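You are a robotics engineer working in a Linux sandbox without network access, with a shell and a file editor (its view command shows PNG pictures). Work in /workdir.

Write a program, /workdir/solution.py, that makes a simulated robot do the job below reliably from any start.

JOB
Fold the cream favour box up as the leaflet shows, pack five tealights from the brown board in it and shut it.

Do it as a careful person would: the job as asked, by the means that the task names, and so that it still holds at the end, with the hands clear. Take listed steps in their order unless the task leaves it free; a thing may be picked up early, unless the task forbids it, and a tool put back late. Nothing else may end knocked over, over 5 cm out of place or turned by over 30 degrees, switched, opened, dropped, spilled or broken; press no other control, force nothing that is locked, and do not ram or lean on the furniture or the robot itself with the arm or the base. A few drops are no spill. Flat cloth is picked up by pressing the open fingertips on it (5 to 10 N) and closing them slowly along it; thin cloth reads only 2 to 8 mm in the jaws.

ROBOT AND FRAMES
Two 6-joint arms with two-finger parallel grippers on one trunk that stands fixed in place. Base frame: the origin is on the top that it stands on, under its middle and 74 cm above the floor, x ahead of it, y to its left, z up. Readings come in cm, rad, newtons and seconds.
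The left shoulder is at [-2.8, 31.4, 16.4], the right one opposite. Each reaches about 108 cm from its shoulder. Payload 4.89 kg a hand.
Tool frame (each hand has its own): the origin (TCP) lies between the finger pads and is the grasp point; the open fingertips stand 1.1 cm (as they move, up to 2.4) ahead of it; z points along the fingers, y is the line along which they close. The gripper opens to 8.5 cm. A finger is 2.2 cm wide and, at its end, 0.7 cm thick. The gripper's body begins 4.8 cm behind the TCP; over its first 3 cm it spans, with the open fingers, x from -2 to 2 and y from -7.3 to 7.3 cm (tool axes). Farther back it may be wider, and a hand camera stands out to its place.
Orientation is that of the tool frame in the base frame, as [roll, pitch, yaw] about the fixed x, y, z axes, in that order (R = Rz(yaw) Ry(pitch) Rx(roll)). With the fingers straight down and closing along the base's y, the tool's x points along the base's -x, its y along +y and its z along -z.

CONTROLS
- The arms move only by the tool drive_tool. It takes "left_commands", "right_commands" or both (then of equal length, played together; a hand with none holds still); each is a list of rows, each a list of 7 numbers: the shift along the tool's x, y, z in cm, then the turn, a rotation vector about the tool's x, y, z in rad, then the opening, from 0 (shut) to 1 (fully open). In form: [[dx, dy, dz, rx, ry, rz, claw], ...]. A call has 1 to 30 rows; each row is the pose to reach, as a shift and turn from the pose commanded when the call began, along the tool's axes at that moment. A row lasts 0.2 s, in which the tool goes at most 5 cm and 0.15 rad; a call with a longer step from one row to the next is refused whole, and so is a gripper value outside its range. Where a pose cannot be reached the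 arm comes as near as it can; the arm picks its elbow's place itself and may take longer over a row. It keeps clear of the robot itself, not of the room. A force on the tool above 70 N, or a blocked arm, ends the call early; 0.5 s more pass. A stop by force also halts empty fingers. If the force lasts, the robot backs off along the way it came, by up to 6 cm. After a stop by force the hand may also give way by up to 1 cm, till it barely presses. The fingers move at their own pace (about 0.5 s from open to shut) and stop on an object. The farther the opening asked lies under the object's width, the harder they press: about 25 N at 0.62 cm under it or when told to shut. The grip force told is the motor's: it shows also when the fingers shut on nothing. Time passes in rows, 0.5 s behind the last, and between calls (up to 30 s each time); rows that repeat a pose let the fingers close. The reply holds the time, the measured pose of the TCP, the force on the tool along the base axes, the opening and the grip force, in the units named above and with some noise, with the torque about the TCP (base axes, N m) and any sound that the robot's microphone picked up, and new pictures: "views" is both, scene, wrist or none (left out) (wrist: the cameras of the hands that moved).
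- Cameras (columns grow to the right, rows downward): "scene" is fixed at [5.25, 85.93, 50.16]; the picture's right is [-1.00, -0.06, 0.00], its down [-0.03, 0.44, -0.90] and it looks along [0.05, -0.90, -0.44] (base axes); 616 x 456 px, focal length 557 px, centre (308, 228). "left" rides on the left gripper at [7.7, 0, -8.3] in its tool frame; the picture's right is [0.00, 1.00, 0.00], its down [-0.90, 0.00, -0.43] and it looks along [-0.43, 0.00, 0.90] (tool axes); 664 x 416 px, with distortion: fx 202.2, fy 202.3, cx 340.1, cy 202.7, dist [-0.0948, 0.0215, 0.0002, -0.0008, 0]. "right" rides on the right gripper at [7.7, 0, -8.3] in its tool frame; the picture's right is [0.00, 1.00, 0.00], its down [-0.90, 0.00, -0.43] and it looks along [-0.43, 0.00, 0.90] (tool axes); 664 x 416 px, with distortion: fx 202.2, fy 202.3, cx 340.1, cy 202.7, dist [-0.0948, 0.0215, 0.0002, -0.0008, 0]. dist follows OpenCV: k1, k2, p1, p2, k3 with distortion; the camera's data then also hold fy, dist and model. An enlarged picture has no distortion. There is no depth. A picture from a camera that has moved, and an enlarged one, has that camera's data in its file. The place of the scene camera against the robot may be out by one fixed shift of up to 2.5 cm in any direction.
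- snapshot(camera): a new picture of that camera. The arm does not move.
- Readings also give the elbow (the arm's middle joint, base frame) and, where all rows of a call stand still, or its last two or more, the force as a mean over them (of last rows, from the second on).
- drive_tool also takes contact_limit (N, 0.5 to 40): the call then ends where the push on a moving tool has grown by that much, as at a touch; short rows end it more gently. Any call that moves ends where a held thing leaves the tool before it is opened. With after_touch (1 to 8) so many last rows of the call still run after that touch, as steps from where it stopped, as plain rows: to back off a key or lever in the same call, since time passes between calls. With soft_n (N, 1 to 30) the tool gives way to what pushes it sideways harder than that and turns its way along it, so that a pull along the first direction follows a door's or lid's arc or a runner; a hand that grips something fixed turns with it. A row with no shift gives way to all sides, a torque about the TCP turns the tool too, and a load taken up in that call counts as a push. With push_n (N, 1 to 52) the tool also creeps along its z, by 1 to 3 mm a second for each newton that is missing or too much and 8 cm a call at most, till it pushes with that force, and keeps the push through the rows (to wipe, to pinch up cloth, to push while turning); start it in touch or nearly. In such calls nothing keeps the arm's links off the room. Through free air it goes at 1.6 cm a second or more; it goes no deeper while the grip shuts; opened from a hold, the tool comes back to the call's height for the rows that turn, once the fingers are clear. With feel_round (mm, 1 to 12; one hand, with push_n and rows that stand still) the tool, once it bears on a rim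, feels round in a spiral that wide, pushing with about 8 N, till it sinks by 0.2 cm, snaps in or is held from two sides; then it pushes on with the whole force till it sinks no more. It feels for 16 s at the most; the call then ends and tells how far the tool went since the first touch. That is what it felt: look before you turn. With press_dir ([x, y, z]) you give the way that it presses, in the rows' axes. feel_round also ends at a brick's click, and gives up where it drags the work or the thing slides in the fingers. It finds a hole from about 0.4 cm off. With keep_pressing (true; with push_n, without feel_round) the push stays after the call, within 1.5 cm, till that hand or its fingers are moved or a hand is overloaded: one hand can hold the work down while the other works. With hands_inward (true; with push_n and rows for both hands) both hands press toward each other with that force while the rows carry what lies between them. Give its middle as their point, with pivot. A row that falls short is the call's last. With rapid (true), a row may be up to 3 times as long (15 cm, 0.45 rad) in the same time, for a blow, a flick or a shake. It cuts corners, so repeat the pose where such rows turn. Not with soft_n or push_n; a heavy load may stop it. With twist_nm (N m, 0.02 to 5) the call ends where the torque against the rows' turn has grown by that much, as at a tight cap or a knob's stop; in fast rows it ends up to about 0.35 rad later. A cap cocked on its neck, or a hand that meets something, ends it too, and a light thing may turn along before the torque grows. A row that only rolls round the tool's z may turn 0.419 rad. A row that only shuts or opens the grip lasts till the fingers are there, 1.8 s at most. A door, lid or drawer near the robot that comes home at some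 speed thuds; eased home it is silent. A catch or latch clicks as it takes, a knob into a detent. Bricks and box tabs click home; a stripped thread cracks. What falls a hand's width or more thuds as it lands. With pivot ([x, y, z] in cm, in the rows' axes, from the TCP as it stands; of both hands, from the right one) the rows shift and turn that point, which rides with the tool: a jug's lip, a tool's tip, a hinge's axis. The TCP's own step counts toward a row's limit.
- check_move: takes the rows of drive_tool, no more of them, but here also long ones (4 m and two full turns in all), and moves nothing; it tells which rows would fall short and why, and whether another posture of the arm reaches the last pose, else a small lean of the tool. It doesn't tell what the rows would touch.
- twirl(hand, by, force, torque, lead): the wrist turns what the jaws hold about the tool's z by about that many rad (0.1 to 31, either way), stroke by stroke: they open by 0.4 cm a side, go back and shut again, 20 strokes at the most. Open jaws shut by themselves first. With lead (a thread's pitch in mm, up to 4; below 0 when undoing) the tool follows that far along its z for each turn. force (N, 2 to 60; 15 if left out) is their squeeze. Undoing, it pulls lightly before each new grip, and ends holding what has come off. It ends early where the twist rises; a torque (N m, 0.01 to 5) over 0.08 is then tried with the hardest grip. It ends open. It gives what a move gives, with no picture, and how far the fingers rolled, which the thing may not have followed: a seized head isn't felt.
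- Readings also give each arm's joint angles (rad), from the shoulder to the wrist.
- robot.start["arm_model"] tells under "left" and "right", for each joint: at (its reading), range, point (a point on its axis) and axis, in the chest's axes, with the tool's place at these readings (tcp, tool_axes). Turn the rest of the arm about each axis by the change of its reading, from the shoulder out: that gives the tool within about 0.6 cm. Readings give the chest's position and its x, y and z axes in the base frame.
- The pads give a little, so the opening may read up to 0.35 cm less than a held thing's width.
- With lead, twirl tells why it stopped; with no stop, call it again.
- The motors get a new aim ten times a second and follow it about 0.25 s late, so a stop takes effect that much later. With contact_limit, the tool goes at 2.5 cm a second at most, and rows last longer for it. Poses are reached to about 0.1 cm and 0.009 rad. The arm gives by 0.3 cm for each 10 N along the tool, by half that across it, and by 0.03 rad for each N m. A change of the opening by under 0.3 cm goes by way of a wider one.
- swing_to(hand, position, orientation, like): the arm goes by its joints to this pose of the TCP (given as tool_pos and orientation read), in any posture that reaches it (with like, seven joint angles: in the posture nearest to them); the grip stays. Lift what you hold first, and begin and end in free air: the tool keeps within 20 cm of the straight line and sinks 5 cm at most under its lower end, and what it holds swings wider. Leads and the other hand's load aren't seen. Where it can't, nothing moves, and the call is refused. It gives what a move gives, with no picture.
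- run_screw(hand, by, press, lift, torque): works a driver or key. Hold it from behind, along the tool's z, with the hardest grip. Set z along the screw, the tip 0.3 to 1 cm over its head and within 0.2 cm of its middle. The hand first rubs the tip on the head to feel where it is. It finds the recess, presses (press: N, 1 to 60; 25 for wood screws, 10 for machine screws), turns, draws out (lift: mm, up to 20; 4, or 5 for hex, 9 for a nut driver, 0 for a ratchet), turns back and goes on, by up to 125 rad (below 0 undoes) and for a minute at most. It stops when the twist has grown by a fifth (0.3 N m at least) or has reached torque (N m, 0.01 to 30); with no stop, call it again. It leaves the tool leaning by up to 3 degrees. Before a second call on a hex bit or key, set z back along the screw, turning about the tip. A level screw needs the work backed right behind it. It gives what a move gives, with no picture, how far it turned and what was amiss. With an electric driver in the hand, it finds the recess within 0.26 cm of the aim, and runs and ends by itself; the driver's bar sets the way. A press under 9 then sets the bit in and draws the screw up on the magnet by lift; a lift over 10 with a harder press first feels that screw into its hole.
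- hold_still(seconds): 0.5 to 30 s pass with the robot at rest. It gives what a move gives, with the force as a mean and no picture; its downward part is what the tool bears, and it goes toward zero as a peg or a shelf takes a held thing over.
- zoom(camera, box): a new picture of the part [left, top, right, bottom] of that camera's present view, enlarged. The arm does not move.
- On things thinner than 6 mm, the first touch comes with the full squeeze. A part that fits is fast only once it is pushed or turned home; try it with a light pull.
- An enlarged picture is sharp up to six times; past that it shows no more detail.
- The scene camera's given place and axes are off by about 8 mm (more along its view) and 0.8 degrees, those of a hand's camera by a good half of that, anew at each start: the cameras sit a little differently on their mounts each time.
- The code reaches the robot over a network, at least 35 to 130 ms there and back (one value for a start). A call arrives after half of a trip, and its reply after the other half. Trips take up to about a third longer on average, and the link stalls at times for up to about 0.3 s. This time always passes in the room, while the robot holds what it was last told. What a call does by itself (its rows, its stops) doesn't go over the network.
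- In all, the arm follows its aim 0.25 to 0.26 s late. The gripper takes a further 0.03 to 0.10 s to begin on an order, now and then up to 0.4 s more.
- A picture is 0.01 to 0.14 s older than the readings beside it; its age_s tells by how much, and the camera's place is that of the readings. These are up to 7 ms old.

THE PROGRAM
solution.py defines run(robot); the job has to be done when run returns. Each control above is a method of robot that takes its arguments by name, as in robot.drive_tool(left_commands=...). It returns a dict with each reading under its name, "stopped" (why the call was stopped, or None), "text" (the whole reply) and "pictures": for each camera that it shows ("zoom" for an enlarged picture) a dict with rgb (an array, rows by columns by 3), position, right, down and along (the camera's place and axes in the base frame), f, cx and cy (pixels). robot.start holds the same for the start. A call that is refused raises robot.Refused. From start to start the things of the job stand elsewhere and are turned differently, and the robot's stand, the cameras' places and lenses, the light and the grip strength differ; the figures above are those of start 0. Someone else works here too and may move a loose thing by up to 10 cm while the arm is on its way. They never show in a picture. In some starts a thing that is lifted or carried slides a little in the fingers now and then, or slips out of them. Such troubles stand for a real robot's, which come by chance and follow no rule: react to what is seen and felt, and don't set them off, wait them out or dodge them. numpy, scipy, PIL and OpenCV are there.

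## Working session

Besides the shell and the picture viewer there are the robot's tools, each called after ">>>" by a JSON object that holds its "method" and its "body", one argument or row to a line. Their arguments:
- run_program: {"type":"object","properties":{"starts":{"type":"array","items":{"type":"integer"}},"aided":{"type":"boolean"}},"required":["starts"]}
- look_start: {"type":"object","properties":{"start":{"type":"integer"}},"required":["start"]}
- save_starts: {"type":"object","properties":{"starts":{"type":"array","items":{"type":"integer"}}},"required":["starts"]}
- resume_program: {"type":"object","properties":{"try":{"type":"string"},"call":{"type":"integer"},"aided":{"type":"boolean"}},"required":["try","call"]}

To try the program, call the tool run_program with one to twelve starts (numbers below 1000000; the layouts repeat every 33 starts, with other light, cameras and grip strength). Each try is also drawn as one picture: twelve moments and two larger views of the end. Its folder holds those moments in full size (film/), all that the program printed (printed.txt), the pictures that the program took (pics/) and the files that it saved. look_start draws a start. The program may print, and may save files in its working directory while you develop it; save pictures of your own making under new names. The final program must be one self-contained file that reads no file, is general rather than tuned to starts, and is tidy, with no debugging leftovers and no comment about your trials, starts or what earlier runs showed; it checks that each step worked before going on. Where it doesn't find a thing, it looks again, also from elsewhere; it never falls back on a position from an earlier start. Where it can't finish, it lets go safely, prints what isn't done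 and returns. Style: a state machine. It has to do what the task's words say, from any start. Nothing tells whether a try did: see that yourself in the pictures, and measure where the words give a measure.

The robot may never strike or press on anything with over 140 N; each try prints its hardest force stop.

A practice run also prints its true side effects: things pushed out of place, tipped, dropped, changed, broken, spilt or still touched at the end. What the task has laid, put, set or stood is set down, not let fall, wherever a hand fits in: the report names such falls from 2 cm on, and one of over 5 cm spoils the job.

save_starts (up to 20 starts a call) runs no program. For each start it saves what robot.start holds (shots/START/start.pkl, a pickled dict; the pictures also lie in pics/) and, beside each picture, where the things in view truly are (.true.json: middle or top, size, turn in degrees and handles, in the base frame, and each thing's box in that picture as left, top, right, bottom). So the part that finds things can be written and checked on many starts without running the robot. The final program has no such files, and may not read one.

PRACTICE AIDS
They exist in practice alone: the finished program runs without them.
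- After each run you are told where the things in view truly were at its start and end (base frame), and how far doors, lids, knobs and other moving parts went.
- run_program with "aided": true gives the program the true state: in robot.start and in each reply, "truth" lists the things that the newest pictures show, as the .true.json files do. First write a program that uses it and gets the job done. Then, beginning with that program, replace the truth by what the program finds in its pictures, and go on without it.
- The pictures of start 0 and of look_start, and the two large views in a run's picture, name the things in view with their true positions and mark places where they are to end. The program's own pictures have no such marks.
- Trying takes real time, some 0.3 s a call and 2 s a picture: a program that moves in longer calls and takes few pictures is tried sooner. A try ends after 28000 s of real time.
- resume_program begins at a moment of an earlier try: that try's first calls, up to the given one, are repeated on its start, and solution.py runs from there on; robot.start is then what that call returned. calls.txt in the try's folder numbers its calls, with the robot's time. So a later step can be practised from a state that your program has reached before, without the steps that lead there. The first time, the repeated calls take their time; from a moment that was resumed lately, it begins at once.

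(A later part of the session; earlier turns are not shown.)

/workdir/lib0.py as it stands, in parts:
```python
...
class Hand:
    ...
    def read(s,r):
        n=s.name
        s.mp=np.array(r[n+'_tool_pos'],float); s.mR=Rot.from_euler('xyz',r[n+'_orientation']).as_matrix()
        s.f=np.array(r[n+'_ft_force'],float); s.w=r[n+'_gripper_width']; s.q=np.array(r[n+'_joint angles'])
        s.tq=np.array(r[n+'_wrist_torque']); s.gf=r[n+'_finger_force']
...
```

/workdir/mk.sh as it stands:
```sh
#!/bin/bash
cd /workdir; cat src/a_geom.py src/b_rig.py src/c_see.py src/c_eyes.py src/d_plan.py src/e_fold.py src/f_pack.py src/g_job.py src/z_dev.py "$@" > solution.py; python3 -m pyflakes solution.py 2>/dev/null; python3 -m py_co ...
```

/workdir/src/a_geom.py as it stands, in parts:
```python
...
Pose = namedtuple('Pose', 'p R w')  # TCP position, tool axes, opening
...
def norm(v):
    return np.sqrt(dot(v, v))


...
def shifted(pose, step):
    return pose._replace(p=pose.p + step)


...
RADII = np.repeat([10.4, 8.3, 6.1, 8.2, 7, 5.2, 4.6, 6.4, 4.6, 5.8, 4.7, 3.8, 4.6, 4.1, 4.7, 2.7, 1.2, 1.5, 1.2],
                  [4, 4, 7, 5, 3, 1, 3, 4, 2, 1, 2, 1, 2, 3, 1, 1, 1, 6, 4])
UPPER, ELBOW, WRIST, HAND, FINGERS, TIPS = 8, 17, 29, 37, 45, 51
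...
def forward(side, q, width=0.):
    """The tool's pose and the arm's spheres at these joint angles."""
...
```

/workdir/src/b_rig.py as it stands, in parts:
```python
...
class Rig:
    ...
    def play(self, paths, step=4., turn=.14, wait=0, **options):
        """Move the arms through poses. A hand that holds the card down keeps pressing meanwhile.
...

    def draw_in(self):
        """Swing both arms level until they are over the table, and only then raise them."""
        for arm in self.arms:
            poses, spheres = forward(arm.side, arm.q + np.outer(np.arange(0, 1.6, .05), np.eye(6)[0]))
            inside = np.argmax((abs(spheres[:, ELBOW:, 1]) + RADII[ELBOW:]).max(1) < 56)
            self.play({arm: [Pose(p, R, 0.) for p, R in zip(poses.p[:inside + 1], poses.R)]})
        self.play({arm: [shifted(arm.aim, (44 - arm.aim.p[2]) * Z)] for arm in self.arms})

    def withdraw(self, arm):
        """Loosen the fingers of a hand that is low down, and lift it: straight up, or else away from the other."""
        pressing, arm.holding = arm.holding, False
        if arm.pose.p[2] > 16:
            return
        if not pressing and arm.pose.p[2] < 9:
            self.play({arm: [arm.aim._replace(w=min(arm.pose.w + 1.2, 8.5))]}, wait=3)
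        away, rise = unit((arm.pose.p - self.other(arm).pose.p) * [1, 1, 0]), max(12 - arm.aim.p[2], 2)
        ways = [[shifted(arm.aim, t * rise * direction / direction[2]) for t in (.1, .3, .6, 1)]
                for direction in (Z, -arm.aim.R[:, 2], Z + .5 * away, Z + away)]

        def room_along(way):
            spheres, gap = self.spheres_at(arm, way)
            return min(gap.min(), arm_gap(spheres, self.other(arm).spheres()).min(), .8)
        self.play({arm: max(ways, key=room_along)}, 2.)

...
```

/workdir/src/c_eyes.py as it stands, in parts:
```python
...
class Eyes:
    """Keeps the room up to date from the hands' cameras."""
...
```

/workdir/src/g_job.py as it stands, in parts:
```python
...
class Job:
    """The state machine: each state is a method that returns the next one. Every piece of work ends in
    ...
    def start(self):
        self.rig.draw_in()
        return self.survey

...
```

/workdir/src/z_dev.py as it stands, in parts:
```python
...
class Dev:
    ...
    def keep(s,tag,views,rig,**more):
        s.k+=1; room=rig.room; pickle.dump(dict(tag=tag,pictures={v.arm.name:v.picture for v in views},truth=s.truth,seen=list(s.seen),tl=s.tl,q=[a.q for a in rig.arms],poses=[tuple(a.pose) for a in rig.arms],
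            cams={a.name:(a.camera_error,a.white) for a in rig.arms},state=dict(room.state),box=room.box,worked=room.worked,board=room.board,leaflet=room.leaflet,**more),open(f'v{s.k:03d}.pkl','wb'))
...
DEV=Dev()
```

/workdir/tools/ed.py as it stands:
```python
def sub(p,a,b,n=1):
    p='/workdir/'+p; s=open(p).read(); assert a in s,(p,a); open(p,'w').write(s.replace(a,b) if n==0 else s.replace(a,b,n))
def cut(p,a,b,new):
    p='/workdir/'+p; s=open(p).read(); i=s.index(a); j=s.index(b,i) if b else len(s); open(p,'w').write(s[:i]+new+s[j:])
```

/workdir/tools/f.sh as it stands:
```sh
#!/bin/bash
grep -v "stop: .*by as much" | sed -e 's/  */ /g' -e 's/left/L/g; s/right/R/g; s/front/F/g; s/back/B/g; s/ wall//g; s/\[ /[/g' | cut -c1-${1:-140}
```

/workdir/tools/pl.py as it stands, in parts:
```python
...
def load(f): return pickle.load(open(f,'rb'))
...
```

```bash
cd /workdir; sed -n '1,/no free way/p' runs/050_start346/log.txt | grep -v "^  at " | tools/f.sh 200 | head -14; sed -n '/no free way/,$p' runs/050_start346/log.txt | head -8| tools/f.sh 200; grep -B12 "would meet the other" runs/050_start357/log.txt | head -8 | tools/f.sh 200;  cat runs/050_*/log.txt | grep "note:" | sed 's/[0-9.]\+/N/g' | sort | uniq -c | cut -c1-170; python3 - <<'E'
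exec(open('tools/pl.py').read())
v=load('runs/050_start357/v022.pkl'); print(v['q'])
a=forward(-1,np.array([0.53,0.11,2.36,1.85,1.77,-0.46]))[1]; b=forward(1,np.array([1.31,0.32,1.77,2.09,1.78,-1.55]),2.5)[1]
d=norm(a[:,None]-b[None])-RADII[:,None]-RADII; print(d.min(),np.unravel_index(d.argmin(),d.shape))
E
for d in runs/050_*; do grep packed $d/log.txt | tail -1; done
```

```text
== start [0] t=0 cpu=1 real=0
== survey [3] t=6.0 cpu=1 real=6
 found leaflet [-16.85 -10.23 88.32] [0.37 0.88]
 found board [13.52 21.8 -92.15] [0.77 0.79]
 found box [9.03 -21.43 5.97] [0.8 0.86]
 calibrated [9.16 -20.72 6.06] [0.56 -0.21 0.72 -0.15 0.14 -0.2 ] [-0.01 -0.07 -0.92 -0.26 -0.05 0.44] [0.57 0.45 0.4 0.37 0.7 0.75 0.46 0.6 ]
== inspect [23] t=55.0 cpu=6 real=82
[26] t=63.6 cpu=6 real=93 v1 L [9.08 -20.62 6.04] e=[-0.02 0.18 0.04] q=0.73 
== fold_side [26] t=63.6 cpu=6 real=93
 plan L side -20 0 
 plan R side 1.8 -1 [5. -2. 22.44 1.62 -4.25 0.98 -0.47 0.53 45.59]
 confirm v2 d=[0.14 -0.08 -0.01] q=0.69 e=[0.12 0.1 0.03]
 touch -0.1604346616152954 [0.7 0.7 1.3]
 confirm v3 d=[-0.15 0.01 0.18] q=0.76 e=[-0.03 0.11 0.21]
TROUBLE no free way for the R arm
== recover [49] t=130.1 cpu=19 real=201
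== survey [50] t=135.3 cpu=19 real=205
 found leaflet [-17.14 -9.61 89.97] [0.4 0.94]
 found board [14.04 21.96 -92.16] [0.78 0.92]
 found box [8.67 -20.31 5.1 ] [0.75 0.86]
== inspect [58] t=154.8 cpu=25 real=238
[61] t=167.0 cpu=25 real=254 v4 L [9.02 -20.73 6.12] e=[-0.08 0.07 0.12] q=0.73 R side=91/90 R F ear=-26/-27 R B ear=-31/-27
== inspect [160] t=369.1 cpu=24 real=605
[163] t=374.4 cpu=25 real=613 v20 R [18.99 20.96 167.22] e=[-0.01 0.06 0.22] q=0.70 L side=88/89 L B ear=88/87
 still leaflet 0.39 0.91
 still board 0.87 0.78
== turn_ear [163] t=374.4 cpu=25 real=613
 plan R B ear 1.5 1 [0. 0. -10.99 1.08 -1.08 -3.35 -0.6 0.44 129.92]
 confirm v21 d=[-0.05 -0.04 -0.1 ] q=0.70 e=[-0.06 0.01 0.12]
     10    note: heard: click, click
      1    note: right hand out of reach, approached as far as the arm can: row N (row N: the arm would meet the other arm; short by N cm and N rad)
      2    note: the left upper arm leant on something, up to N N
[array([ 0.53,  0.11,  2.36,  1.84,  1.77, -0.46]), array([1.27, 0.34, 1.76, 1.93, 1.46, 0.53])]
-0.17414157661003138 (np.int64(33), np.int64(43))
  packed [[-4.5, -2.3], [-4.8, 2.5], [1.4, -2.6], [4.9, 0.2], [1.3, 2.4]] 0 0
  packed [[-4.6, -2.5], [1.3, -2.3], [4.6, 0.4], [-4.7, 2.6], [1.2, 2.9]] 0 0
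  packed [[4.8, 0.2], [1.2, -2.4], [1.1, 2.6], [-4.9, -2.3], [-5.0, 2.8]] 0 0
  packed [[1.1, 3.0], [1.1, -2.4], [5.0, 0.0], [-4.6, 2.7], [-5.0, -2.3]] 0 0
END ['the tray is not folded', 'the left wing is not folded', 'the right wing is not folded', 'the flap is not folded', 'only 0 tealights are packed', 'the lid is not shut'] [242] t=550.1 cpu=100 real=846 {'troubles': 14}
  packed [[-4.9, -2.6], [-4.8, 2.9], [1.3, 3.0], [4.6, -0.2], [1.1, -2.3]] 0 0
  packed [[-4.9, -2.4], [-4.7, 2.9], [1.2, -2.3], [5.0, 0.2], [1.2, 2.9]] 0 0
  packed [[-4.2, -3.2], [6.1, -3.5], [-4.4, 1.3], [1.7, -3.4], [1.8, 0.8]] 0 0
  packed [[-4.7, -2.1], [1.0, 2.9], [-5.0, 2.7], [4.6, 0.1], [1.2, -2.1]] 0 0
END ['the tray is not folded', 'the left wing is not folded', 'the right wing is not folded', 'the flap is not folded', 'only 0 tealights are packed', 'the lid is not shut'] [423] t=966.7 cpu=105 real=1626 {'left side': 1, 'right side': 1, 'left front ear': 1, 'right front ear': 1, 'left back ear': 1, 'right back ear': 1, 'troubles': 5, 'inner wall': 4}
  packed [[-4.8, -2.1], [-4.8, 2.5], [1.2, -2.5], [1.3, 2.6], [4.7, -0.0]] 0 0
  packed [[-4.4, -2.4], [-4.9, 2.8], [1.5, -2.3], [1.1, 2.6], [5.1, 0.2]] 0 0
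```

```bash
cd /workdir; head -12 runs/050_start339/log.txt | cut -c1-200; ls tmp/*.pkl; python3 - <<'E'
exec(open('tools/ed.py').read())
cut('src/b_rig.py','    def draw_in(self):','    def withdraw(','''    def draw_in(self):
        """Swing both arms in until they are over the table, short of the wall, and only then raise them."""
        for arm in self.arms:
            poses, spheres = forward(arm.side, arm.q + np.outer(np.arange(0, 1.8, .05), np.eye(6)[0]))
            inside = np.argmax((abs(spheres[:, ELBOW:, 1]) + RADII[ELBOW:]).max(1) < 56)
            points = np.clip(poses.p[:inside + 1], [-np.inf, -np.inf, 30], [max(arm.pose.p[0], 45), np.inf, np.inf])
            self.play({arm: [Pose(p, R, 0.) for p, R in zip(points, poses.R)]})
        self.play({arm: [shifted(arm.aim, (44 - arm.aim.p[2]) * Z)] for arm in self.arms})

''')
open('src/x4.py','w').write('''

_view=Eyes.view
def view2(self,arm):
    v=_view(self,arm); DEV.keep('survey',[v],self.rig); return v
Eyes.view=view2
Job.inspect=lambda self: None
MOST_TROUBLES=2
''')
E
./mk.sh src/x4.py
```

```text
== start [0] t=0 cpu=1 real=0
== survey [3] t=4.9 cpu=1 real=5
  found leaflet [ 41.42   6.11 -78.87] [0.86 0.91]
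  found board [ 12.48 -21.65   3.4 ] [0.73 0.83]
  found box [  2.19  13.83 -35.87] [0.7  0.82]
  calibrated [  2.31  12.67 -26.72] [-0.17 -0.23  0.01  0.5  -0.38 -0.25] [-0.18  0.08 -0.48  0.56  0.31 -0.07] [0.22 0.22 0.17 0.16 0.15 0.16 0.1  0.12]
TROUBLE the views of the blank do not agree
== recover [21] t=46.5 cpu=6 real=75
== survey [21] t=46.5 cpu=6 real=75
  found leaflet [ 41.38   6.27 -79.38] [0.82 0.92]
  found board [ 12.5  -21.87   3.82] [0.7  0.81]
  found box [  2.54  12.31 -30.46] [0.7  0.78]
tmp/avg.pkl
tmp/bound.pkl
tmp/camcal.pkl
tmp/index.pkl
tmp/layouts.pkl
tmp/traj1.pkl
tmp/traj2.pkl
```

>>> {"method": "run_program", "body": {
  "starts": [339,360,334,331,357,44,346,358,9,42,349,352],
  "aided": true
}}

```text
start 339: the program ran to its end; ended at 78 s after 38 calls; force stops 0; side effects: none; picture: runs/052_start339/film.png
truly, at the start (base frame, cm): cream favour box middle [6.8, 22.3, 0.2], turned 156.0 degrees; tealight middle [11.8, -22.0, 1.9], turned -176.0 degrees; cream favour box inside top [6.7, 22.2, 0.3], turned 156.0 degrees; tealight middle [6.8, -14.3, 1.9], turned 167.0 degrees; tealight middle [15.8, -13.7, 1.9], turned 150.0 degrees; tealight middle [16.8, -29.7, 1.9], turned -159.0 degrees; tealight middle [7.8, -30.3, 1.9], turned -142.0 degrees; box leaflet middle [41.9, 6.5, 13.3], turned -79.0 degrees; cream favour box left back ear middle [13.3, 9.3, 0.2], turned to 0.0 degrees (shut 90.0, open 0.0); cream favour box left lid wing middle [8.6, 1.3, 0.2], turned to 0.0 degrees (shut 90.0, open 0.0); cream favour box left side middle [17.1, 17.7, 0.2], turned to -0.0 degrees (shut 90.0, open 0.0); brown board middle [11.8, -22.0, 0.5], turned -176.0 degrees; cream favour box left front ear middle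 [20.9, 26.2, 0.2], turned to -0.0 degrees (shut 90.0, open 0.0)
truly, at the end (base frame, cm): cream favour box middle [6.8, 22.3, 0.2], turned 156.0 degrees; tealight middle [11.8, -22.0, 1.9], turned -176.0 degrees; cream favour box inside top [6.7, 22.2, 0.3], turned 156.0 degrees; tealight middle [6.8, -14.3, 1.9], turned 167.0 degrees; tealight middle [15.8, -13.7, 1.9], turned 150.0 degrees; tealight middle [16.8, -29.7, 1.9], turned -159.0 degrees; tealight middle [7.8, -30.3, 1.9], turned -142.0 degrees; cream favour box back wall middle [3.0, 13.8, 0.2], turned to -0.0 degrees (shut 90.0, open 0.0); cream favour box left back ear middle [13.3, 9.3, 0.2], turned to 0.0 degrees (shut 90.0, open 0.0); cream favour box lid middle [-0.6, 5.8, 0.2], turned to 0.0 degrees (shut 90.0, open 0.0); cream favour box left side middle [17.1, 17.7, 0.2], turned to -0.0 degrees (shut 90.0, open 0.0); cream favour box left lid wing middle [8.6, 1.3, 0.2], turned to 0.0 degrees (shut 90.0, open 0.0); cream favour box right back ear middle [-7.3, 18.5, 0.2], turned to 0.0 degrees (shut 90.0, open 0.0); cream favour box right side middle [-3.5, 26.9, 0.2], turned to -0.0 degrees (shut 90.0, open 0.0); cream favour box right lid wing middle [-10.0, 9.6, 0.2], turned to 0.0 degrees (shut 90.0, open 0.0); cream favour box front wall middle [10.6, 30.8, 0.2], turned to -0.0 degrees (shut 90.0, open 0.0)
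truly, parts that move: cream favour box left back ear turns from 90 (shut) to 0 (open) degrees: 0 at the start, 0 to 0 on the way, 0 at the end; cream favour box left lid wing turns from 90 (shut) to 0 (open) degrees: 0 at the start, 0 to 0 on the way, 0 at the end; cream favour box left side turns from 90 (shut) to 0 (open) degrees: -0 at the start, -0 to -0 on the way, -0 at the end; cream favour box left front ear turns from 90 (shut) to 0 (open) degrees: -0 at the start, -0 to -0 on the way, -0 at the end; cream favour box back wall turns from 90 (shut) to 0 (open) degrees: -0 at the start, -0 to -0 on the way, -0 at the end; cream favour box lid turns from 90 (shut) to 0 (open) degrees: 0 at the start, 0 to 0 on the way, 0 at the end; cream favour box right back ear turns from 90 (shut) to 0 (open) degrees: 0 at the start, 0 to 0 on the way, 0 at the end; cream favour box right lid wing turns from 90 (shut) to 0 (open) degrees: 0 at the start, 0 to 0 on the way, 0 at the end
survey: the views of the blank do not agree
survey: the views of the blank do not agree
Not done: the tray is not folded; the left wing is not folded; the right wing is not folded; the flap is not folded; only 0 tealights are packed; the lid is not shut

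start 360: the program ran to its end; ended at 51 s after 23 calls; force stops 0; side effects: none; picture: runs/052_start360/film.png
truly, at the start (base frame, cm): cream favour box middle [9.4, 27.0, 0.2], turned -7.0 degrees; tealight middle [21.8, -31.2, 1.9], turned -69.0 degrees; tealight middle [6.3, -27.6, 1.9], turned -120.0 degrees; tealight middle [15.1, -25.0, 1.9], turned -103.0 degrees; tealight middle [23.9, -22.4, 1.9], turned -86.0 degrees; box leaflet middle [37.7, 10.3, 13.3], turned -97.0 degrees
truly, at the end (base frame, cm): cream favour box middle [9.4, 27.0, 0.2], turned -7.0 degrees; cream favour box inside top [9.4, 27.2, 0.3], turned -7.0 degrees; tealight middle [6.3, -27.6, 1.9], turned -120.0 degrees; tealight middle [15.1, -25.0, 1.9], turned -103.0 degrees; cream favour box right side middle [20.6, 25.7, 0.2], turned to -0.0 degrees (shut 90.0, open 0.0); cream favour box right back ear middle [21.7, 34.9, 0.2], turned to 0.0 degrees (shut 90.0, open 0.0); cream favour box back wall middle [10.5, 36.3, 0.2], turned to -0.0 degrees (shut 90.0, open 0.0); cream favour box right front ear middle [19.5, 16.5, 0.2], turned to -0.0 degrees (shut 90.0, open 0.0); cream favour box front wall middle [8.3, 17.8, 0.2], turned to -0.0 degrees (shut 90.0, open 0.0); cream favour box wall top middle [7.9, 14.8, 0.2], turned to -0.0 degrees (shut 90.0, open 0.0); cream favour box right lid wing middle [21.7, 44.1, 0.2], turned to 0.0 degrees (shut 90.0, open 0.0); cream favour box lid middle [11.5, 45.0, 0.2], turned to -0.0 degrees (shut 90.0, open 0.0); cream favour box left side middle [-1.9, 28.4, 0.2], turned to -0.0 degrees (shut 90.0, open 0.0); cream favour box left back ear middle [-0.8, 37.6, 0.2], turned to 0.0 degrees (shut 90.0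, open 0.0); cream favour box inner wall middle [7.6, 11.9, 0.2], turned to 0.0 degrees (shut 90.0, open 0.0); cream favour box left front ear middle [-2.9, 19.2, 0.2], turned to -0.0 degrees (shut 90.0, open 0.0)
truly, parts that move: cream favour box front wall turns from 90 (shut) to 0 (open) degrees: -0 at the start, -0 to -0 on the way, -0 at the end; cream favour box back wall turns from 90 (shut) to 0 (open) degrees: -0 at the start, -0 to -0 on the way, -0 at the end; cream favour box right side turns from 90 (shut) to 0 (open) degrees: -0 at the start, -0 to -0 on the way, -0 at the end; cream favour box left side turns from 90 (shut) to 0 (open) degrees: -0 at the start, -0 to -0 on the way, -0 at the end; cream favour box wall top turns from 90 (shut) to 0 (open) degrees: -0 at the start, -0 to -0 on the way, -0 at the end; cream favour box right front ear turns from 90 (shut) to 0 (open) degrees: -0 at the start, -0 to -0 on the way, -0 at the end; cream favour box left front ear turns from 90 (shut) to 0 (open) degrees: -0 at the start, -0 to -0 on the way, -0 at the end; cream favour box right back ear turns from 90 (shut) to 0 (open) degrees: 0 at the start, 0 to 0 on the way, 0 at the end

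start 334: the program ran to its end; ended at 48 s after 21 calls; force stops 0; side effects: none; picture: runs/052_start334/film.png
truly, at the start (base frame, cm): cream favour box middle [8.2, 21.5, 0.2], turned -172.0 degrees; tealight middle [15.1, -31.0, 1.9], turned -175.0 degrees; cream favour box inside top [8.3, 21.3, 0.3], turned -172.0 degrees; tealight middle [9.7, -13.5, 1.9], turned 151.0 degrees; tealight middle [6.3, -29.1, 1.9], turned -158.0 degrees; tealight middle [12.4, -22.2, 1.9], turned 168.0 degrees; tealight middle [18.5, -15.4, 1.9], turned 134.0 degrees; box leaflet middle [43.1, 7.0, 13.3], turned -104.0 degrees; cream favour box left lid wing middle [20.9, 4.7, 0.2], turned to 0.0 degrees (shut 90.0, open 0.0); cream favour box left back ear middle [20.7, 13.9, 0.2], turned to 0.0 degrees (shut 90.0, open 0.0); cream favour box lid flap middle [12.0, -4.7, 0.2], turned to 0.0 degrees (shut 90.0, open 0.0); cream favour box lid middle [10.8, 3.5, 0.2], turned to -0.0 degrees (shut 90.0, open 0.0)
truly, at the end (base frame, cm): cream favour box middle [8.2, 21.5, 0.2], turned -172.0 degrees; tealight middle [15.1, -31.0, 1.9], turned -175.0 degrees; cream favour box inside top [8.3, 21.3, 0.3], turned -172.0 degrees; tealight middle [9.7, -13.5, 1.9], turned 151.0 degrees; tealight middle [6.3, -29.1, 1.9], turned -158.0 degrees; tealight middle [12.4, -22.2, 1.9], turned 168.0 degrees; tealight middle [18.5, -15.4, 1.9], turned 134.0 degrees
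truly, parts that move: cream favour box left lid wing turns from 90 (shut) to 0 (open) degrees: 0 at the start, 0 to 0 on the way, 0 at the end; cream favour box left back ear turns from 90 (shut) to 0 (open) degrees: 0 at the start, 0 to 0 on the way, 0 at the end; cream favour box lid flap turns from 90 (shut) to 0 (open) degrees: 0 at the start, 0 to 0 on the way, 0 at the end; cream favour box lid turns from 90 (shut) to 0 (open) degrees: -0 at the start, -0 to -0 on the way, -0 at the end
survey: the leaflet is not in sight
survey: the leaflet is not in sight
Not done: the tray is not folded; the left wing is not folded; the right wing is not folded; the flap is not folded; only 0 tealights are packed; the lid is not shut

start 331: the program ran to its end; ended at 69 s after 30 calls; force stops 0; side effects: none; picture: runs/052_start331/film.png
truly, at the start (base frame, cm): cream favour box middle [18.1, 16.4, 0.2], turned 149.0 degrees; tealight middle [8.1, -24.6, 1.9], turned -115.0 degrees; cream favour box inside top [18.0, 16.3, 0.3], turned 149.0 degrees; tealight middle [24.0, -26.8, 1.9], turned -64.0 degrees; tealight middle [16.7, -21.2, 1.9], turned -98.0 degrees; tealight middle [9.3, -15.7, 1.9], turned -132.0 degrees; tealight middle [25.2, -17.9, 1.9], turned -81.0 degrees; box leaflet middle [47.1, 3.3, 13.3], turned -95.0 degrees; cream favour box left side middle [27.8, 10.5, 0.2], turned to -0.0 degrees (shut 90.0, open 0.0); cream favour box left front ear middle [32.6, 18.4, 0.2], turned to -0.0 degrees (shut 90.0, open 0.0); cream favour box left back ear middle [22.9, 2.7, 0.2], turned to 0.0 degrees (shut 90.0, open 0.0); cream favour box left lid wing middle [17.2, -4.6, 0.2], turned to 0.0 degrees (shut 90.0, open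 0.0); cream favour box front wall middle [23.0, 24.4, 0.2], turned to -0.0 degrees (shut 90.0, open 0.0); cream favour box wall top middle [24.5, 26.9, 0.2], turned to -0.0 degrees (shut 90.0, open 0.0)
truly, at the end (base frame, cm): cream favour box middle [18.1, 16.4, 0.2], turned 149.0 degrees; tealight middle [8.1, -24.6, 1.9], turned -115.0 degrees; cream favour box inside top [18.0, 16.3, 0.3], turned 149.0 degrees; tealight middle [24.0, -26.8, 1.9], turned -64.0 degrees; tealight middle [16.7, -21.2, 1.9], turned -98.0 degrees; tealight middle [9.3, -15.7, 1.9], turned -132.0 degrees; tealight middle [25.2, -17.9, 1.9], turned -81.0 degrees; cream favour box back wall middle [13.2, 8.5, 0.2], turned to -0.0 degrees (shut 90.0, open 0.0); cream favour box left side middle [27.8, 10.5, 0.2], turned to -0.0 degrees (shut 90.0, open 0.0); cream favour box front wall middle [23.0, 24.4, 0.2], turned to -0.0 degrees (shut 90.0, open 0.0); cream favour box right side middle [8.4, 22.3, 0.2], turned to -0.0 degrees (shut 90.0, open 0.0); cream favour box left back ear middle [22.9, 2.7, 0.2], turned to 0.0 degrees (shut 90.0, open 0.0); cream favour box wall top middle [24.5, 26.9, 0.2], turned to -0.0 degrees (shut 90.0, open 0.0); cream favour box left front ear middle [32.6, 18.4, 0.2], turned to -0.0 degrees (shut 90.0, open 0.0); cream favour box right back ear middle [3.6, 14.4, 0.2], turned to 0.0 degrees (shut 90.0, open 0.0); cream favour box right front ear middle [13.3, 30.2, 0.2], turned to -0.0 degrees (shut 90.0, open 0.0)
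truly, parts that move: cream favour box left side turns from 90 (shut) to 0 (open) degrees: -0 at the start, -0 to -0 on the way, -0 at the end; cream favour box left front ear turns from 90 (shut) to 0 (open) degrees: -0 at the start, -0 to -0 on the way, -0 at the end; cream favour box left back ear turns from 90 (shut) to 0 (open) degrees: 0 at the start, 0 to 0 on the way, 0 at the end; cream favour box left lid wing turns from 90 (shut) to 0 (open) degrees: 0 at the start, 0 to 0 on the way, 0 at the end; cream favour box front wall turns from 90 (shut) to 0 (open) degrees: -0 at the start, -0 to -0 on the way, -0 at the end; cream favour box wall top turns from 90 (shut) to 0 (open) degrees: -0 at the start, -0 to -0 on the way, -0 at the end; cream favour box back wall turns from 90 (shut) to 0 (open) degrees: -0 at the start, -0 to -0 on the way, -0 at the end; cream favour box right back ear turns from 90 (shut) to 0 (open) degrees: 0 at the start, 0 to 0 on the way, 0 at the end
survey: the leaflet is not in sight

start 357: the program ran to its end; ended at 69 s after 30 calls; force stops 0; side effects: none; picture: runs/052_start357/film.png
truly, at the start (base frame, cm): cream favour box middle [8.3, 22.3, 0.2], turned 160.0 degrees; tealight middle [27.9, -23.8, 1.9], turned -62.0 degrees; cream favour box inside top [8.2, 22.1, 0.3], turned 160.0 degrees; tealight middle [28.9, -14.9, 1.9], turned -79.0 degrees; tealight middle [13.0, -13.1, 1.9], turned -130.0 degrees; tealight middle [12.0, -22.1, 1.9], turned -113.0 degrees; box leaflet middle [42.4, 20.6, 13.3], turned -96.0 degrees; brown board middle [20.4, -18.5, 0.5], turned -96.0 degrees
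truly, at the end (base frame, cm): cream favour box middle [8.3, 22.3, 0.2], turned 160.0 degrees; tealight middle [27.9, -23.8, 1.9], turned -62.0 degrees; cream favour box inside top [8.2, 22.1, 0.3], turned 160.0 degrees; tealight middle [20.4, -18.5, 1.9], turned -96.0 degrees; tealight middle [28.9, -14.9, 1.9], turned -79.0 degrees; tealight middle [13.0, -13.1, 1.9], turned -130.0 degrees; tealight middle [12.0, -22.1, 1.9], turned -113.0 degrees; cream favour box back wall middle [5.1, 13.5, 0.2], turned to -0.0 degrees (shut 90.0, open 0.0); cream favour box front wall middle [11.5, 31.0, 0.2], turned to -0.0 degrees (shut 90.0, open 0.0); cream favour box left side middle [18.9, 18.4, 0.2], turned to -0.0 degrees (shut 90.0, open 0.0); cream favour box right side middle [-2.3, 26.2, 0.2], turned to -0.0 degrees (shut 90.0, open 0.0); cream favour box wall top middle [12.5, 33.9, 0.2], turned to -0.0 degrees (shut 90.0, open 0.0); cream favour box left back ear middle [15.7, 9.7, 0.2], turned to 0.0 degrees (shut 90.0, open 0.0); cream favour box left front ear middle [22.1, 27.1, 0.2], turned to -0.0 degrees (shut 90.0, open 0.0); cream favour box right back ear middle [-5.5, 17.5, 0.2], turned to 0.0 degrees (shut 90.0, open 0.0); cream favour box right front ear middle [0.9, 34.9, 0.2], turned to -0.0 degrees (shut 90.0, open 0.0)
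truly, parts that move: cream favour box back wall turns from 90 (shut) to 0 (open) degrees: -0 at the start, -0 to -0 on the way, -0 at the end; cream favour box left back ear turns from 90 (shut) to 0 (open) degrees: 0 at the start, 0 to 0 on the way, 0 at the end; cream favour box lid turns from 90 (shut) to 0 (open) degrees: -0 at the start, -0 to -0 on the way, -0 at the end; cream favour box left side turns from 90 (shut) to 0 (open) degrees: -0 at the start, -0 to -0 on the way, -0 at the end; cream favour box right back ear turns from 90 (shut) to 0 (open) degrees: 0 at the start, 0 to 0 on the way, 0 at the end; cream favour box right side turns from 90 (shut) to 0 (open) degrees: -0 at the start, -0 to -0 on the way, -0 at the end; cream favour box left lid wing turns from 90 (shut) to 0 (open) degrees: 0 at the start, 0 to 0 on the way, 0 at the end; cream favour box front wall turns from 90 (shut) to 0 (open) degrees: -0 at the start, -0 to -0 on the way, -0 at the end
survey: the leaflet is not in sight

start 44: the program ran to its end; ended at 8 s after 4 calls; force stops 0; side effects: none; picture: runs/052_start44/film.png
truly, at the start (base frame, cm): cream favour box middle [13.4, 22.5, 0.2], turned 3.0 degrees; tealight middle [6.8, -24.2, 1.9], turned -127.0 degrees; cream favour box inside top [13.4, 22.6, 0.3], turned 3.0 degrees; tealight middle [9.9, -15.7, 1.9], turned -144.0 degrees; tealight middle [21.9, -29.6, 1.9], turned -76.0 degrees; tealight middle [24.9, -21.1, 1.9], turned -93.0 degrees; tealight middle [15.9, -22.6, 1.9], turned -110.0 degrees; box leaflet middle [47.9, 2.0, 13.3], turned -90.0 degrees; cream favour box right front ear middle [25.2, 13.9, 0.2], turned to -0.0 degrees (shut 90.0, open 0.0); brown board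 middle [15.9, -22.6, 0.5], turned -110.0 degrees
truly, at the end (base frame, cm): cream favour box middle [13.4, 22.5, 0.2], turned 3.0 degrees; tealight middle [6.8, -24.2, 1.9], turned -127.0 degrees; cream favour box inside top [13.4, 22.6, 0.3], turned 3.0 degrees; tealight middle [9.9, -15.7, 1.9], turned -144.0 degrees; tealight middle [21.9, -29.6, 1.9], turned -76.0 degrees; tealight middle [24.9, -21.1, 1.9], turned -93.0 degrees; tealight middle [15.9, -22.6, 1.9], turned -110.0 degrees
truly, parts that move: cream favour box right front ear turns from 90 (shut) to 0 (open) degrees: -0 at the start, -0 to -0 on the way, -0 at the end
start: stopped in row 4 (right hand): the arm was blocked (forearm on something outside); the commanded pose is now the measured one
survey: stopped in row 2 (right hand): the arm was blocked (forearm on something outside); the commanded pose is now the measured one
Not done: the tray is not folded; the left wing is not folded; the right wing is not folded; the flap is not folded; only 0 tealights are packed; the lid is not shut

start 346: the program ran to its end; ended at 52 s after 23 calls; force stops 0; side effects: none; picture: runs/052_start346/film.png
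truly, at the start (base frame, cm): cream favour box middle [9.1, -20.8, 0.2], turned 6.0 degrees; tealight middle [22.2, 26.2, 1.9], turned 71.0 degrees; cream favour box inside top [9.1, -20.6, 0.3], turned 6.0 degrees; tealight middle [6.2, 26.7, 1.9], turned 122.0 degrees; tealight middle [5.9, 17.7, 1.9], turned 105.0 degrees; tealight middle [14.0, 21.9, 1.9], turned 88.0 degrees; tealight middle [21.9, 17.2, 1.9], turned 54.0 degrees; large taped parcel middle [30.0, 83.0, 9.0], turned 178.0 degrees; cream favour box right lid wing middle [17.3, -1.4, 0.2], turned to 0.0 degrees (shut 90.0, open 0.0); cream favour box right back ear middle [19.4, -10.4, 0.2], turned to 0.0 degrees (shut 90.0, open 0.0)
truly, at the end (base frame, cm): cream favour box middle [9.1, -20.8, 0.2], turned 6.0 degrees; tealight middle [22.2, 26.2, 1.9], turned 71.0 degrees; cream favour box inside top [9.1, -20.6, 0.3], turned 6.0 degrees; tealight middle [6.2, 26.7, 1.9], turned 122.0 degrees; tealight middle [5.9, 17.7, 1.9], turned 105.0 degrees; tealight middle [14.0, 21.9, 1.9], turned 88.0 degrees; tealight middle [21.9, 17.2, 1.9], turned 54.0 degrees; cream favour box right side middle [20.4, -19.6, 0.2], turned to -0.0 degrees (shut 90.0, open 0.0); cream favour box right front ear middle [21.3, -28.8, 0.2], turned to -0.0 degrees (shut 90.0, open 0.0); cream favour box front wall middle [10.1, -30.1, 0.2], turned to -0.0 degrees (shut 90.0, open 0.0); cream favour box right back ear middle [19.4, -10.4, 0.2], turned to 0.0 degrees (shut 90.0, open 0.0); cream favour box back wall middle [8.1, -11.5, 0.2], turned to -0.0 degrees (shut 90.0, open 0.0); cream favour box wall top middle [10.4, -33.1, 0.2], turned to -0.0 degrees (shut 90.0, open 0.0); cream favour box inner wall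 middle [10.7, -36.0, 0.2], turned to -0.0 degrees (shut 90.0, open 0.0); cream favour box left side middle [-2.2, -22.0, 0.2], turned to -0.0 degrees (shut 90.0, open 0.0); cream favour box left front ear middle [-1.2, -31.2, 0.2], turned to -0.0 degrees (shut 90.0, open 0.0)
truly, parts that move: cream favour box right lid wing turns from 90 (shut) to 0 (open) degrees: 0 at the start, 0 to 0 on the way, 0 at the end; cream favour box right back ear turns from 90 (shut) to 0 (open) degrees: 0 at the start, 0 to 0 on the way, 0 at the end; cream favour box right side turns from 90 (shut) to 0 (open) degrees: -0 at the start, -0 to -0 on the way, -0 at the end; cream favour box front wall turns from 90 (shut) to 0 (open) degrees: -0 at the start, -0 to -0 on the way, -0 at the end; cream favour box back wall turns from 90 (shut) to 0 (open) degrees: -0 at the start, -0 to -0 on the way, -0 at the end; cream favour box left side turns from 90 (shut) to 0 (open) degrees: -0 at the start, -0 to -0 on the way, -0 at the end; cream favour box wall top turns from 90 (shut) to 0 (open) degrees: -0 at the start, -0 to -0 on the way, -0 at the end; cream favour box left front ear turns from 90 (shut) to 0 (open) degrees: -0 at the start, -0 to -0 on the way, -0 at the end

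start 358: the program ran to its end; ended at 45 s after 21 calls; force stops 0; side effects: none; picture: runs/052_start358/film.png
truly, at the start (base frame, cm): cream favour box middle [3.8, 21.4, 0.2], turned 143.0 degrees; tealight middle [8.8, -23.7, 1.9], turned -82.0 degrees; cream favour box inside top [3.7, 21.2, 0.3], turned 143.0 degrees; tealight middle [1.4, -29.2, 1.9], turned -99.0 degrees; tealight middle [0.3, -20.3, 1.9], turned -116.0 degrees; tealight middle [17.3, -27.1, 1.9], turned -48.0 degrees; tealight middle [16.1, -18.1, 1.9], turned -65.0 degrees; box leaflet middle [37.1, 18.4, 13.3], turned -85.0 degrees
truly, at the end (base frame, cm): cream favour box middle [3.8, 21.4, 0.2], turned 143.0 degrees; tealight middle [8.8, -23.7, 1.9], turned -82.0 degrees; cream favour box inside top [3.7, 21.2, 0.3], turned 143.0 degrees; tealight middle [1.4, -29.2, 1.9], turned -99.0 degrees; tealight middle [0.3, -20.3, 1.9], turned -116.0 degrees; tealight middle [17.3, -27.1, 1.9], turned -48.0 degrees; tealight middle [16.1, -18.1, 1.9], turned -65.0 degrees; cream favour box back wall middle [-1.7, 13.9, 0.2], turned to -0.0 degrees (shut 90.0, open 0.0); cream favour box left side middle [12.9, 14.6, 0.2], turned to -0.0 degrees (shut 90.0, open 0.0); cream favour box left back ear middle [7.3, 7.2, 0.2], turned to 0.0 degrees (shut 90.0, open 0.0); cream favour box front wall middle [9.4, 28.8, 0.2], turned to -0.0 degrees (shut 90.0, open 0.0); cream favour box right side middle [-5.2, 28.1, 0.2], turned to 0.0 degrees (shut 90.0, open 0.0); cream favour box left front ear middle [18.4, 22.0, 0.2], turned to -0.0 degrees (shut 90.0, open 0.0); cream favour box right back ear middle [-10.8, 20.7, 0.2], turned to 0.0 degrees (shut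 90.0, open 0.0); cream favour box wall top middle [11.2, 31.2, 0.2], turned to -0.0 degrees (shut 90.0, open 0.0); cream favour box lid middle [-7.0, 6.8, 0.2], turned to -0.0 degrees (shut 90.0, open 0.0)
truly, parts that move: cream favour box back wall turns from 90 (shut) to 0 (open) degrees: -0 at the start, -0 to -0 on the way, -0 at the end; cream favour box left back ear turns from 90 (shut) to 0 (open) degrees: 0 at the start, 0 to 0 on the way, 0 at the end; cream favour box left side turns from 90 (shut) to 0 (open) degrees: -0 at the start, -0 to -0 on the way, -0 at the end; cream favour box right back ear turns from 90 (shut) to 0 (open) degrees: 0 at the start, 0 to 0 on the way, 0 at the end; cream favour box lid turns from 90 (shut) to 0 (open) degrees: -0 at the start, -0 to -0 on the way, -0 at the end; cream favour box right side turns from 90 (shut) to 0 (open) degrees: 0 at the start, 0 to 0 on the way, 0 at the end; cream favour box front wall turns from 90 (shut) to 0 (open) degrees: -0 at the start, -0 to -0 on the way, -0 at the end; cream favour box left lid wing turns from 90 (shut) to 0 (open) degrees: 0 at the start, 0 to 0 on the way, 0 at the end

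start 9: the program ran to its end; ended at 44 s after 21 calls; force stops 0; side effects: none; picture: runs/052_start9/film.png
truly, at the start (base frame, cm): cream favour box middle [6.8, 22.3, 0.2], turned 156.0 degrees; tealight middle [11.8, -22.0, 1.9], turned -176.0 degrees; cream favour box inside top [6.7, 22.2, 0.3], turned 156.0 degrees; tealight middle [6.8, -14.3, 1.9], turned 167.0 degrees; tealight middle [15.8, -13.7, 1.9], turned 150.0 degrees; tealight middle [16.8, -29.7, 1.9], turned -159.0 degrees; tealight middle [7.8, -30.3, 1.9], turned -142.0 degrees; box leaflet middle [41.9, 6.5, 13.3], turned -79.0 degrees; cream favour box left back ear middle [13.3, 9.3, 0.2], turned to 0.0 degrees (shut 90.0, open 0.0); cream favour box left side middle [17.1, 17.7, 0.2], turned to -0.0 degrees (shut 90.0, open 0.0); cream favour box left lid wing middle [8.6, 1.3, 0.2], turned to 0.0 degrees (shut 90.0, open 0.0); cream favour box left front ear middle [20.9, 26.2, 0.2], turned to -0.0 degrees (shut 90.0, open 0.0); brown board middle [11.8, -22.0, 0.5], turned -176.0 degrees
truly, at the end (base frame, cm): cream favour box middle [6.8, 22.3, 0.2], turned 156.0 degrees; tealight middle [11.8, -22.0, 1.9], turned -176.0 degrees; cream favour box inside top [6.7, 22.2, 0.3], turned 156.0 degrees; tealight middle [6.8, -14.3, 1.9], turned 167.0 degrees; tealight middle [15.8, -13.7, 1.9], turned 150.0 degrees; tealight middle [16.8, -29.7, 1.9], turned -159.0 degrees; tealight middle [7.8, -30.3, 1.9], turned -142.0 degrees; cream favour box back wall middle [3.0, 13.8, 0.2], turned to -0.0 degrees (shut 90.0, open 0.0); cream favour box left side middle [17.1, 17.7, 0.2], turned to -0.0 degrees (shut 90.0, open 0.0); cream favour box left back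 ear middle [13.3, 9.3, 0.2], turned to 0.0 degrees (shut 90.0, open 0.0); cream favour box front wall middle [10.6, 30.8, 0.2], turned to -0.0 degrees (shut 90.0, open 0.0); cream favour box right side middle [-3.5, 26.9, 0.2], turned to -0.0 degrees (shut 90.0, open 0.0); cream favour box left front ear middle [20.9, 26.2, 0.2], turned to -0.0 degrees (shut 90.0, open 0.0); cream favour box lid middle [-0.6, 5.8, 0.2], turned to 0.0 degrees (shut 90.0, open 0.0); cream favour box right back ear middle [-7.3, 18.5, 0.2], turned to 0.0 degrees (shut 90.0, open 0.0); cream favour box wall top middle [11.8, 33.6, 0.2], turned to -0.0 degrees (shut 90.0, open 0.0)
truly, parts that move: cream favour box left back ear turns from 90 (shut) to 0 (open) degrees: 0 at the start, 0 to 0 on the way, 0 at the end; cream favour box left side turns from 90 (shut) to 0 (open) degrees: -0 at the start, -0 to -0 on the way, -0 at the end; cream favour box left lid wing turns from 90 (shut) to 0 (open) degrees: 0 at the start, 0 to 0 on the way, 0 at the end; cream favour box left front ear turns from 90 (shut) to 0 (open) degrees: -0 at the start, -0 to -0 on the way, -0 at the end; cream favour box back wall turns from 90 (shut) to 0 (open) degrees: -0 at the start, -0 to -0 on the way, -0 at the end; cream favour box lid turns from 90 (shut) to 0 (open) degrees: 0 at the start, 0 to 0 on the way, 0 at the end; cream favour box right back ear turns from 90 (shut) to 0 (open) degrees: 0 at the start, 0 to 0 on the way, 0 at the end; cream favour box right side turns from 90 (shut) to 0 (open) degrees: -0 at the start, -0 to -0 on the way, -0 at the end

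start 42: the program ran to its end; ended at 45 s after 21 calls; force stops 0; side effects: none; picture: runs/052_start42/film.png
truly, at the start (base frame, cm): cream favour box middle [6.8, 22.3, 0.2], turned 156.0 degrees; tealight middle [11.8, -22.0, 1.9], turned -176.0 degrees; cream favour box inside top [6.7, 22.2, 0.3], turned 156.0 degrees; tealight middle [6.8, -14.3, 1.9], turned 167.0 degrees; tealight middle [15.8, -13.7, 1.9], turned 150.0 degrees; tealight middle [7.8, -30.3, 1.9], turned -142.0 degrees; box leaflet middle [41.9, 6.5, 13.3], turned -79.0 degrees
truly, at the end (base frame, cm): cream favour box middle [6.8, 22.3, 0.2], turned 156.0 degrees; tealight middle [11.8, -22.0, 1.9], turned -176.0 degrees; cream favour box inside top [6.7, 22.2, 0.3], turned 156.0 degrees; tealight middle [6.8, -14.3, 1.9], turned 167.0 degrees; tealight middle [15.8, -13.7, 1.9], turned 150.0 degrees; tealight middle [16.8, -29.7, 1.9], turned -159.0 degrees; tealight middle [7.8, -30.3, 1.9], turned -142.0 degrees; cream favour box back wall middle [3.0, 13.8, 0.2], turned to -0.0 degrees (shut 90.0, open 0.0); cream favour box left side middle [17.1, 17.7, 0.2], turned to -0.0 degrees (shut 90.0, open 0.0); cream favour box left back ear middle [13.3, 9.3, 0.2], turned to 0.0 degrees (shut 90.0, open 0.0); cream favour box front wall middle [10.6, 30.8, 0.2], turned to -0.0 degrees (shut 90.0, open 0.0); cream favour box lid middle [-0.6, 5.8, 0.2], turned to 0.0 degrees (shut 90.0, open 0.0); cream favour box right side middle [-3.5, 26.9, 0.2], turned to -0.0 degrees (shut 90.0, open 0.0); cream favour box right back ear middle [-7.3, 18.5, 0.2], turned to 0.0 degrees (shut 90.0, open 0.0); cream favour box left front ear middle [20.9, 26.2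, 0.2], turned to -0.0 degrees (shut 90.0, open 0.0); cream favour box left lid wing middle [8.6, 1.3, 0.2], turned to 0.0 degrees (shut 90.0, open 0.0)
truly, parts that move: cream favour box back wall turns from 90 (shut) to 0 (open) degrees: -0 at the start, -0 to -0 on the way, -0 at the end; cream favour box left back ear turns from 90 (shut) to 0 (open) degrees: 0 at the start, 0 to 0 on the way, 0 at the end; cream favour box lid turns from 90 (shut) to 0 (open) degrees: 0 at the start, 0 to 0 on the way, 0 at the end; cream favour box left side turns from 90 (shut) to 0 (open) degrees: -0 at the start, -0 to -0 on the way, -0 at the end; cream favour box right back ear turns from 90 (shut) to 0 (open) degrees: 0 at the start, 0 to 0 on the way, 0 at the end; cream favour box right side turns from 90 (shut) to 0 (open) degrees: -0 at the start, -0 to -0 on the way, -0 at the end; cream favour box left lid wing turns from 90 (shut) to 0 (open) degrees: 0 at the start, 0 to 0 on the way, 0 at the end; cream favour box front wall turns from 90 (shut) to 0 (open) degrees: -0 at the start, -0 to -0 on the way, -0 at the end

start 349: the program ran to its end; ended at 51 s after 22 calls; force stops 0; side effects: none; picture: runs/052_start349/film.png
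truly, at the start (base frame, cm): cream favour box middle [14.2, -20.1, 0.2], turned 18.0 degrees; tealight middle [18.5, 14.6, 1.9], turned 48.0 degrees; cream favour box inside top [14.2, -19.9, 0.3], turned 18.0 degrees; tealight middle [3.8, 25.7, 1.9], turned 116.0 degrees; tealight middle [19.7, 23.5, 1.9], turned 65.0 degrees; tealight middle [2.6, 16.8, 1.9], turned 99.0 degrees; tealight middle [11.1, 20.1, 1.9], turned 82.0 degrees
truly, at the end (base frame, cm): cream favour box middle [14.2, -20.1, 0.2], turned 18.0 degrees; tealight middle [18.5, 14.6, 1.9], turned 48.0 degrees; cream favour box inside top [14.2, -19.9, 0.3], turned 18.0 degrees; tealight middle [3.8, 25.7, 1.9], turned 116.0 degrees; tealight middle [19.7, 23.5, 1.9], turned 65.0 degrees; tealight middle [2.6, 16.8, 1.9], turned 99.0 degrees; tealight middle [11.1, 20.1, 1.9], turned 82.0 degrees; cream favour box right side middle [25.0, -16.6, 0.2], turned to -0.0 degrees (shut 90.0, open 0.0); cream favour box front wall middle [17.1, -28.9, 0.2], turned to -0.0 degrees (shut 90.0, open 0.0); cream favour box right front ear middle [27.8, -25.4, 0.2], turned to -0.0 degrees (shut 90.0, open 0.0); cream favour box wall top middle [18.0, -31.8, 0.2], turned to -0.0 degrees (shut 90.0, open 0.0); cream favour box back wall middle [11.3, -11.2, 0.2], turned to -0.0 degrees (shut 90.0, open 0.0); cream favour box right back ear middle [22.1, -7.8, 0.2], turned to 0.0 degrees (shut 90.0, open 0.0); cream favour box inner wall middle [18.9, -34.6, 0.2], turned to -0.0 degrees (shut 90.0, open 0.0); cream favour box left side middle [3.5, -23.6, 0.2], turned to -0.0 degrees (shut 90.0, open 0.0); cream favour box left front ear middle [6.3, -32.3, 0.2], turned to -0.0 degrees (shut 90.0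, open 0.0)
truly, parts that move: cream favour box right side turns from 90 (shut) to 0 (open) degrees: -0 at the start, -0 to -0 on the way, -0 at the end; cream favour box right front ear turns from 90 (shut) to 0 (open) degrees: -0 at the start, -0 to -0 on the way, -0 at the end; cream favour box back wall turns from 90 (shut) to 0 (open) degrees: -0 at the start, -0 to -0 on the way, -0 at the end; cream favour box left side turns from 90 (shut) to 0 (open) degrees: -0 at the start, -0 to -0 on the way, -0 at the end; cream favour box left back ear turns from 90 (shut) to 0 (open) degrees: 0 at the start, 0 to 0 on the way, 0 at the end; cream favour box front wall turns from 90 (shut) to 0 (open) degrees: -0 at the start, -0 to -0 on the way, -0 at the end; cream favour box left front ear turns from 90 (shut) to 0 (open) degrees: -0 at the start, -0 to -0 on the way, -0 at the end; cream favour box wall top turns from 90 (shut) to 0 (open) degrees: -0 at the start, -0 to -0 on the way, -0 at the end

start 352: the program ran to its end; ended at 45 s after 21 calls; force stops 0; side effects: none; picture: runs/052_start352/film.png
truly, at the start (base frame, cm): cream favour box middle [5.4, 20.5, 0.2], turned -155.0 degrees; tealight middle [3.6, -16.6, 1.9], turned -110.0 degrees; cream favour box inside top [5.4, 20.4, 0.3], turned -155.0 degrees; tealight middle [19.1, -12.6, 1.9], turned -59.0 degrees; tealight middle [21.3, -21.3, 1.9], turned -42.0 degrees; tealight middle [5.8, -25.3, 1.9], turned -93.0 degrees; tealight middle [12.5, -18.9, 1.9], turned -76.0 degrees; box leaflet middle [39.2, 14.3, 13.3], turned -90.0 degrees; cream favour box left lid wing middle [22.4, 8.1, 0.2], turned to 0.0 degrees (shut 90.0, open 0.0); cream favour box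 lid flap middle [16.6, -3.5, 0.2], turned to 0.0 degrees (shut 90.0, open 0.0); cream favour box lid middle [13.0, 4.1, 0.2], turned to -0.0 degrees (shut 90.0, open 0.0); cream favour box left back ear middle [19.5, 16.9, 0.2], turned to 0.0 degrees (shut 90.0, open 0.0); brown board middle [12.5, -18.9, 0.5], turned -76.0 degrees
truly, at the end (base frame, cm): cream favour box middle [5.4, 20.5, 0.2], turned -155.0 degrees; tealight middle [3.6, -16.6, 1.9], turned -110.0 degrees; cream favour box inside top [5.4, 20.4, 0.3], turned -155.0 degrees; tealight middle [19.1, -12.6, 1.9], turned -59.0 degrees; tealight middle [21.3, -21.3, 1.9], turned -42.0 degrees; tealight middle [5.8, -25.3, 1.9], turned -93.0 degrees; tealight middle [12.5, -18.9, 1.9], turned -76.0 degrees; cream favour box back wall middle [9.3, 12.1, 0.2], turned to -0.0 degrees (shut 90.0, open 0.0); cream favour box left back ear middle [19.5, 16.9, 0.2], turned to 0.0 degrees (shut 90.0, open 0.0); cream favour box left side middle [15.6, 25.3, 0.2], turned to -0.0 degrees (shut 90.0, open 0.0); cream favour box lid middle [13.0, 4.1, 0.2], turned to -0.0 degrees (shut 90.0, open 0.0); cream favour box right back ear middle [-1.0, 7.4, 0.2], turned to 0.0 degrees (shut 90.0, open 0.0); cream favour box right side middle [-4.9, 15.7, 0.2], turned to -0.0 degrees (shut 90.0, open 0.0); cream favour box front wall middle [1.4, 29.0, 0.2], turned to -0.0 degrees (shut 90.0, open 0.0); cream favour box left lid wing middle [22.4, 8.1, 0.2], turned to 0.0 degrees (shut 90.0, open 0.0); cream favour box left front ear middle [11.7, 33.7, 0.2], turned to -0.0 degrees (shut 90.0, open 0.0)
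truly, parts that move: cream favour box left lid wing turns from 90 (shut) to 0 (open) degrees: 0 at the start, 0 to 0 on the way, 0 at the end; cream favour box lid flap turns from 90 (shut) to 0 (open) degrees: 0 at the start, 0 to 0 on the way, 0 at the end; cream favour box lid turns from 90 (shut) to 0 (open) degrees: -0 at the start, -0 to -0 on the way, -0 at the end; cream favour box left back ear turns from 90 (shut) to 0 (open) degrees: 0 at the start, 0 to 0 on the way, 0 at the end; cream favour box back wall turns from 90 (shut) to 0 (open) degrees: -0 at the start, -0 to -0 on the way, -0 at the end; cream favour box right back ear turns from 90 (shut) to 0 (open) degrees: 0 at the start, 0 to 0 on the way, 0 at the end; cream favour box right side turns from 90 (shut) to 0 (open) degrees: -0 at the start, -0 to -0 on the way, -0 at the end; cream favour box left side turns from 90 (shut) to 0 (open) degrees: -0 at the start, -0 to -0 on the way, -0 at the end
```

```bash
cd /workdir; head -8 runs/052_start44/log.txt | cut -c1-300; cat runs/052_start44/calls.txt; head -5 runs/046_start44/log.txt | cut -c1-300; python3 - <<'E'
exec(open('tools/pl.py').read())
s=load('shots/44/start.pkl'); print(s['right_joint angles'],s['right_elbow'],s['right_tool_pos'])
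E
ls runs/052_start44/film | head -20
```

```text
== start [0] t=0 cpu=0 real=0
   stop: stopped in row 4 (right hand): the arm was blocked (forearm on something outside); the commanded pose is now the measured one | the right forearm leant on something, up to 63 N | hardest press of base, trunk or arm so far: 63 N [-1.57  0.08  1.43  1.52  1.57 -1.63]
TROUBLE stopped in row 4 (right hand): the arm was blocked (forearm on something outside); the commanded pose is now the measured one
== recover [2] t=3.6 cpu=0 real=2
== survey [2] t=3.6 cpu=0 real=2
   note: hardest press of base, trunk or arm so far: 63 N
   stop: stopped in row 2 (right hand): the arm was blocked (forearm on something outside); the commanded pose is now the measured one | the right forearm leant on something, up to 40 N | hardest press of base, trunk or arm so far: 63 N [-1.57  0.07  1.44  1.51  1.57 -1.63]
TROUBLE stopped in row 2 (right hand): the arm was blocked (forearm on something outside); the commanded pose is now the measured one
1 0.8 s drive_tool
2 3.6 s drive_tool
3 6.4 s drive_tool
4 8.1 s drive_tool
   stop: stopped in row 5 (right hand): the arm was blocked (forearm on something outside); the commanded pose is now the measured one | the right forearm leant on something, up to 38 N [-1.64 -0.12  1.63  1.51  1.59 -1.64]
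[-1.606, 0.087, 0.0, 1.431, 1.52, 1.571, -1.606] [6.9, -45.7, 58.94] [17.56, -95.34, 36.61]
00_0s.png
01_0s.png
02_0s.png
03_6s.png
04_6s.png
05_6s.png
06_6s.png
07_6s.png
08_6s.png
09_8s.png
10_8s.png
11_8s.png
```

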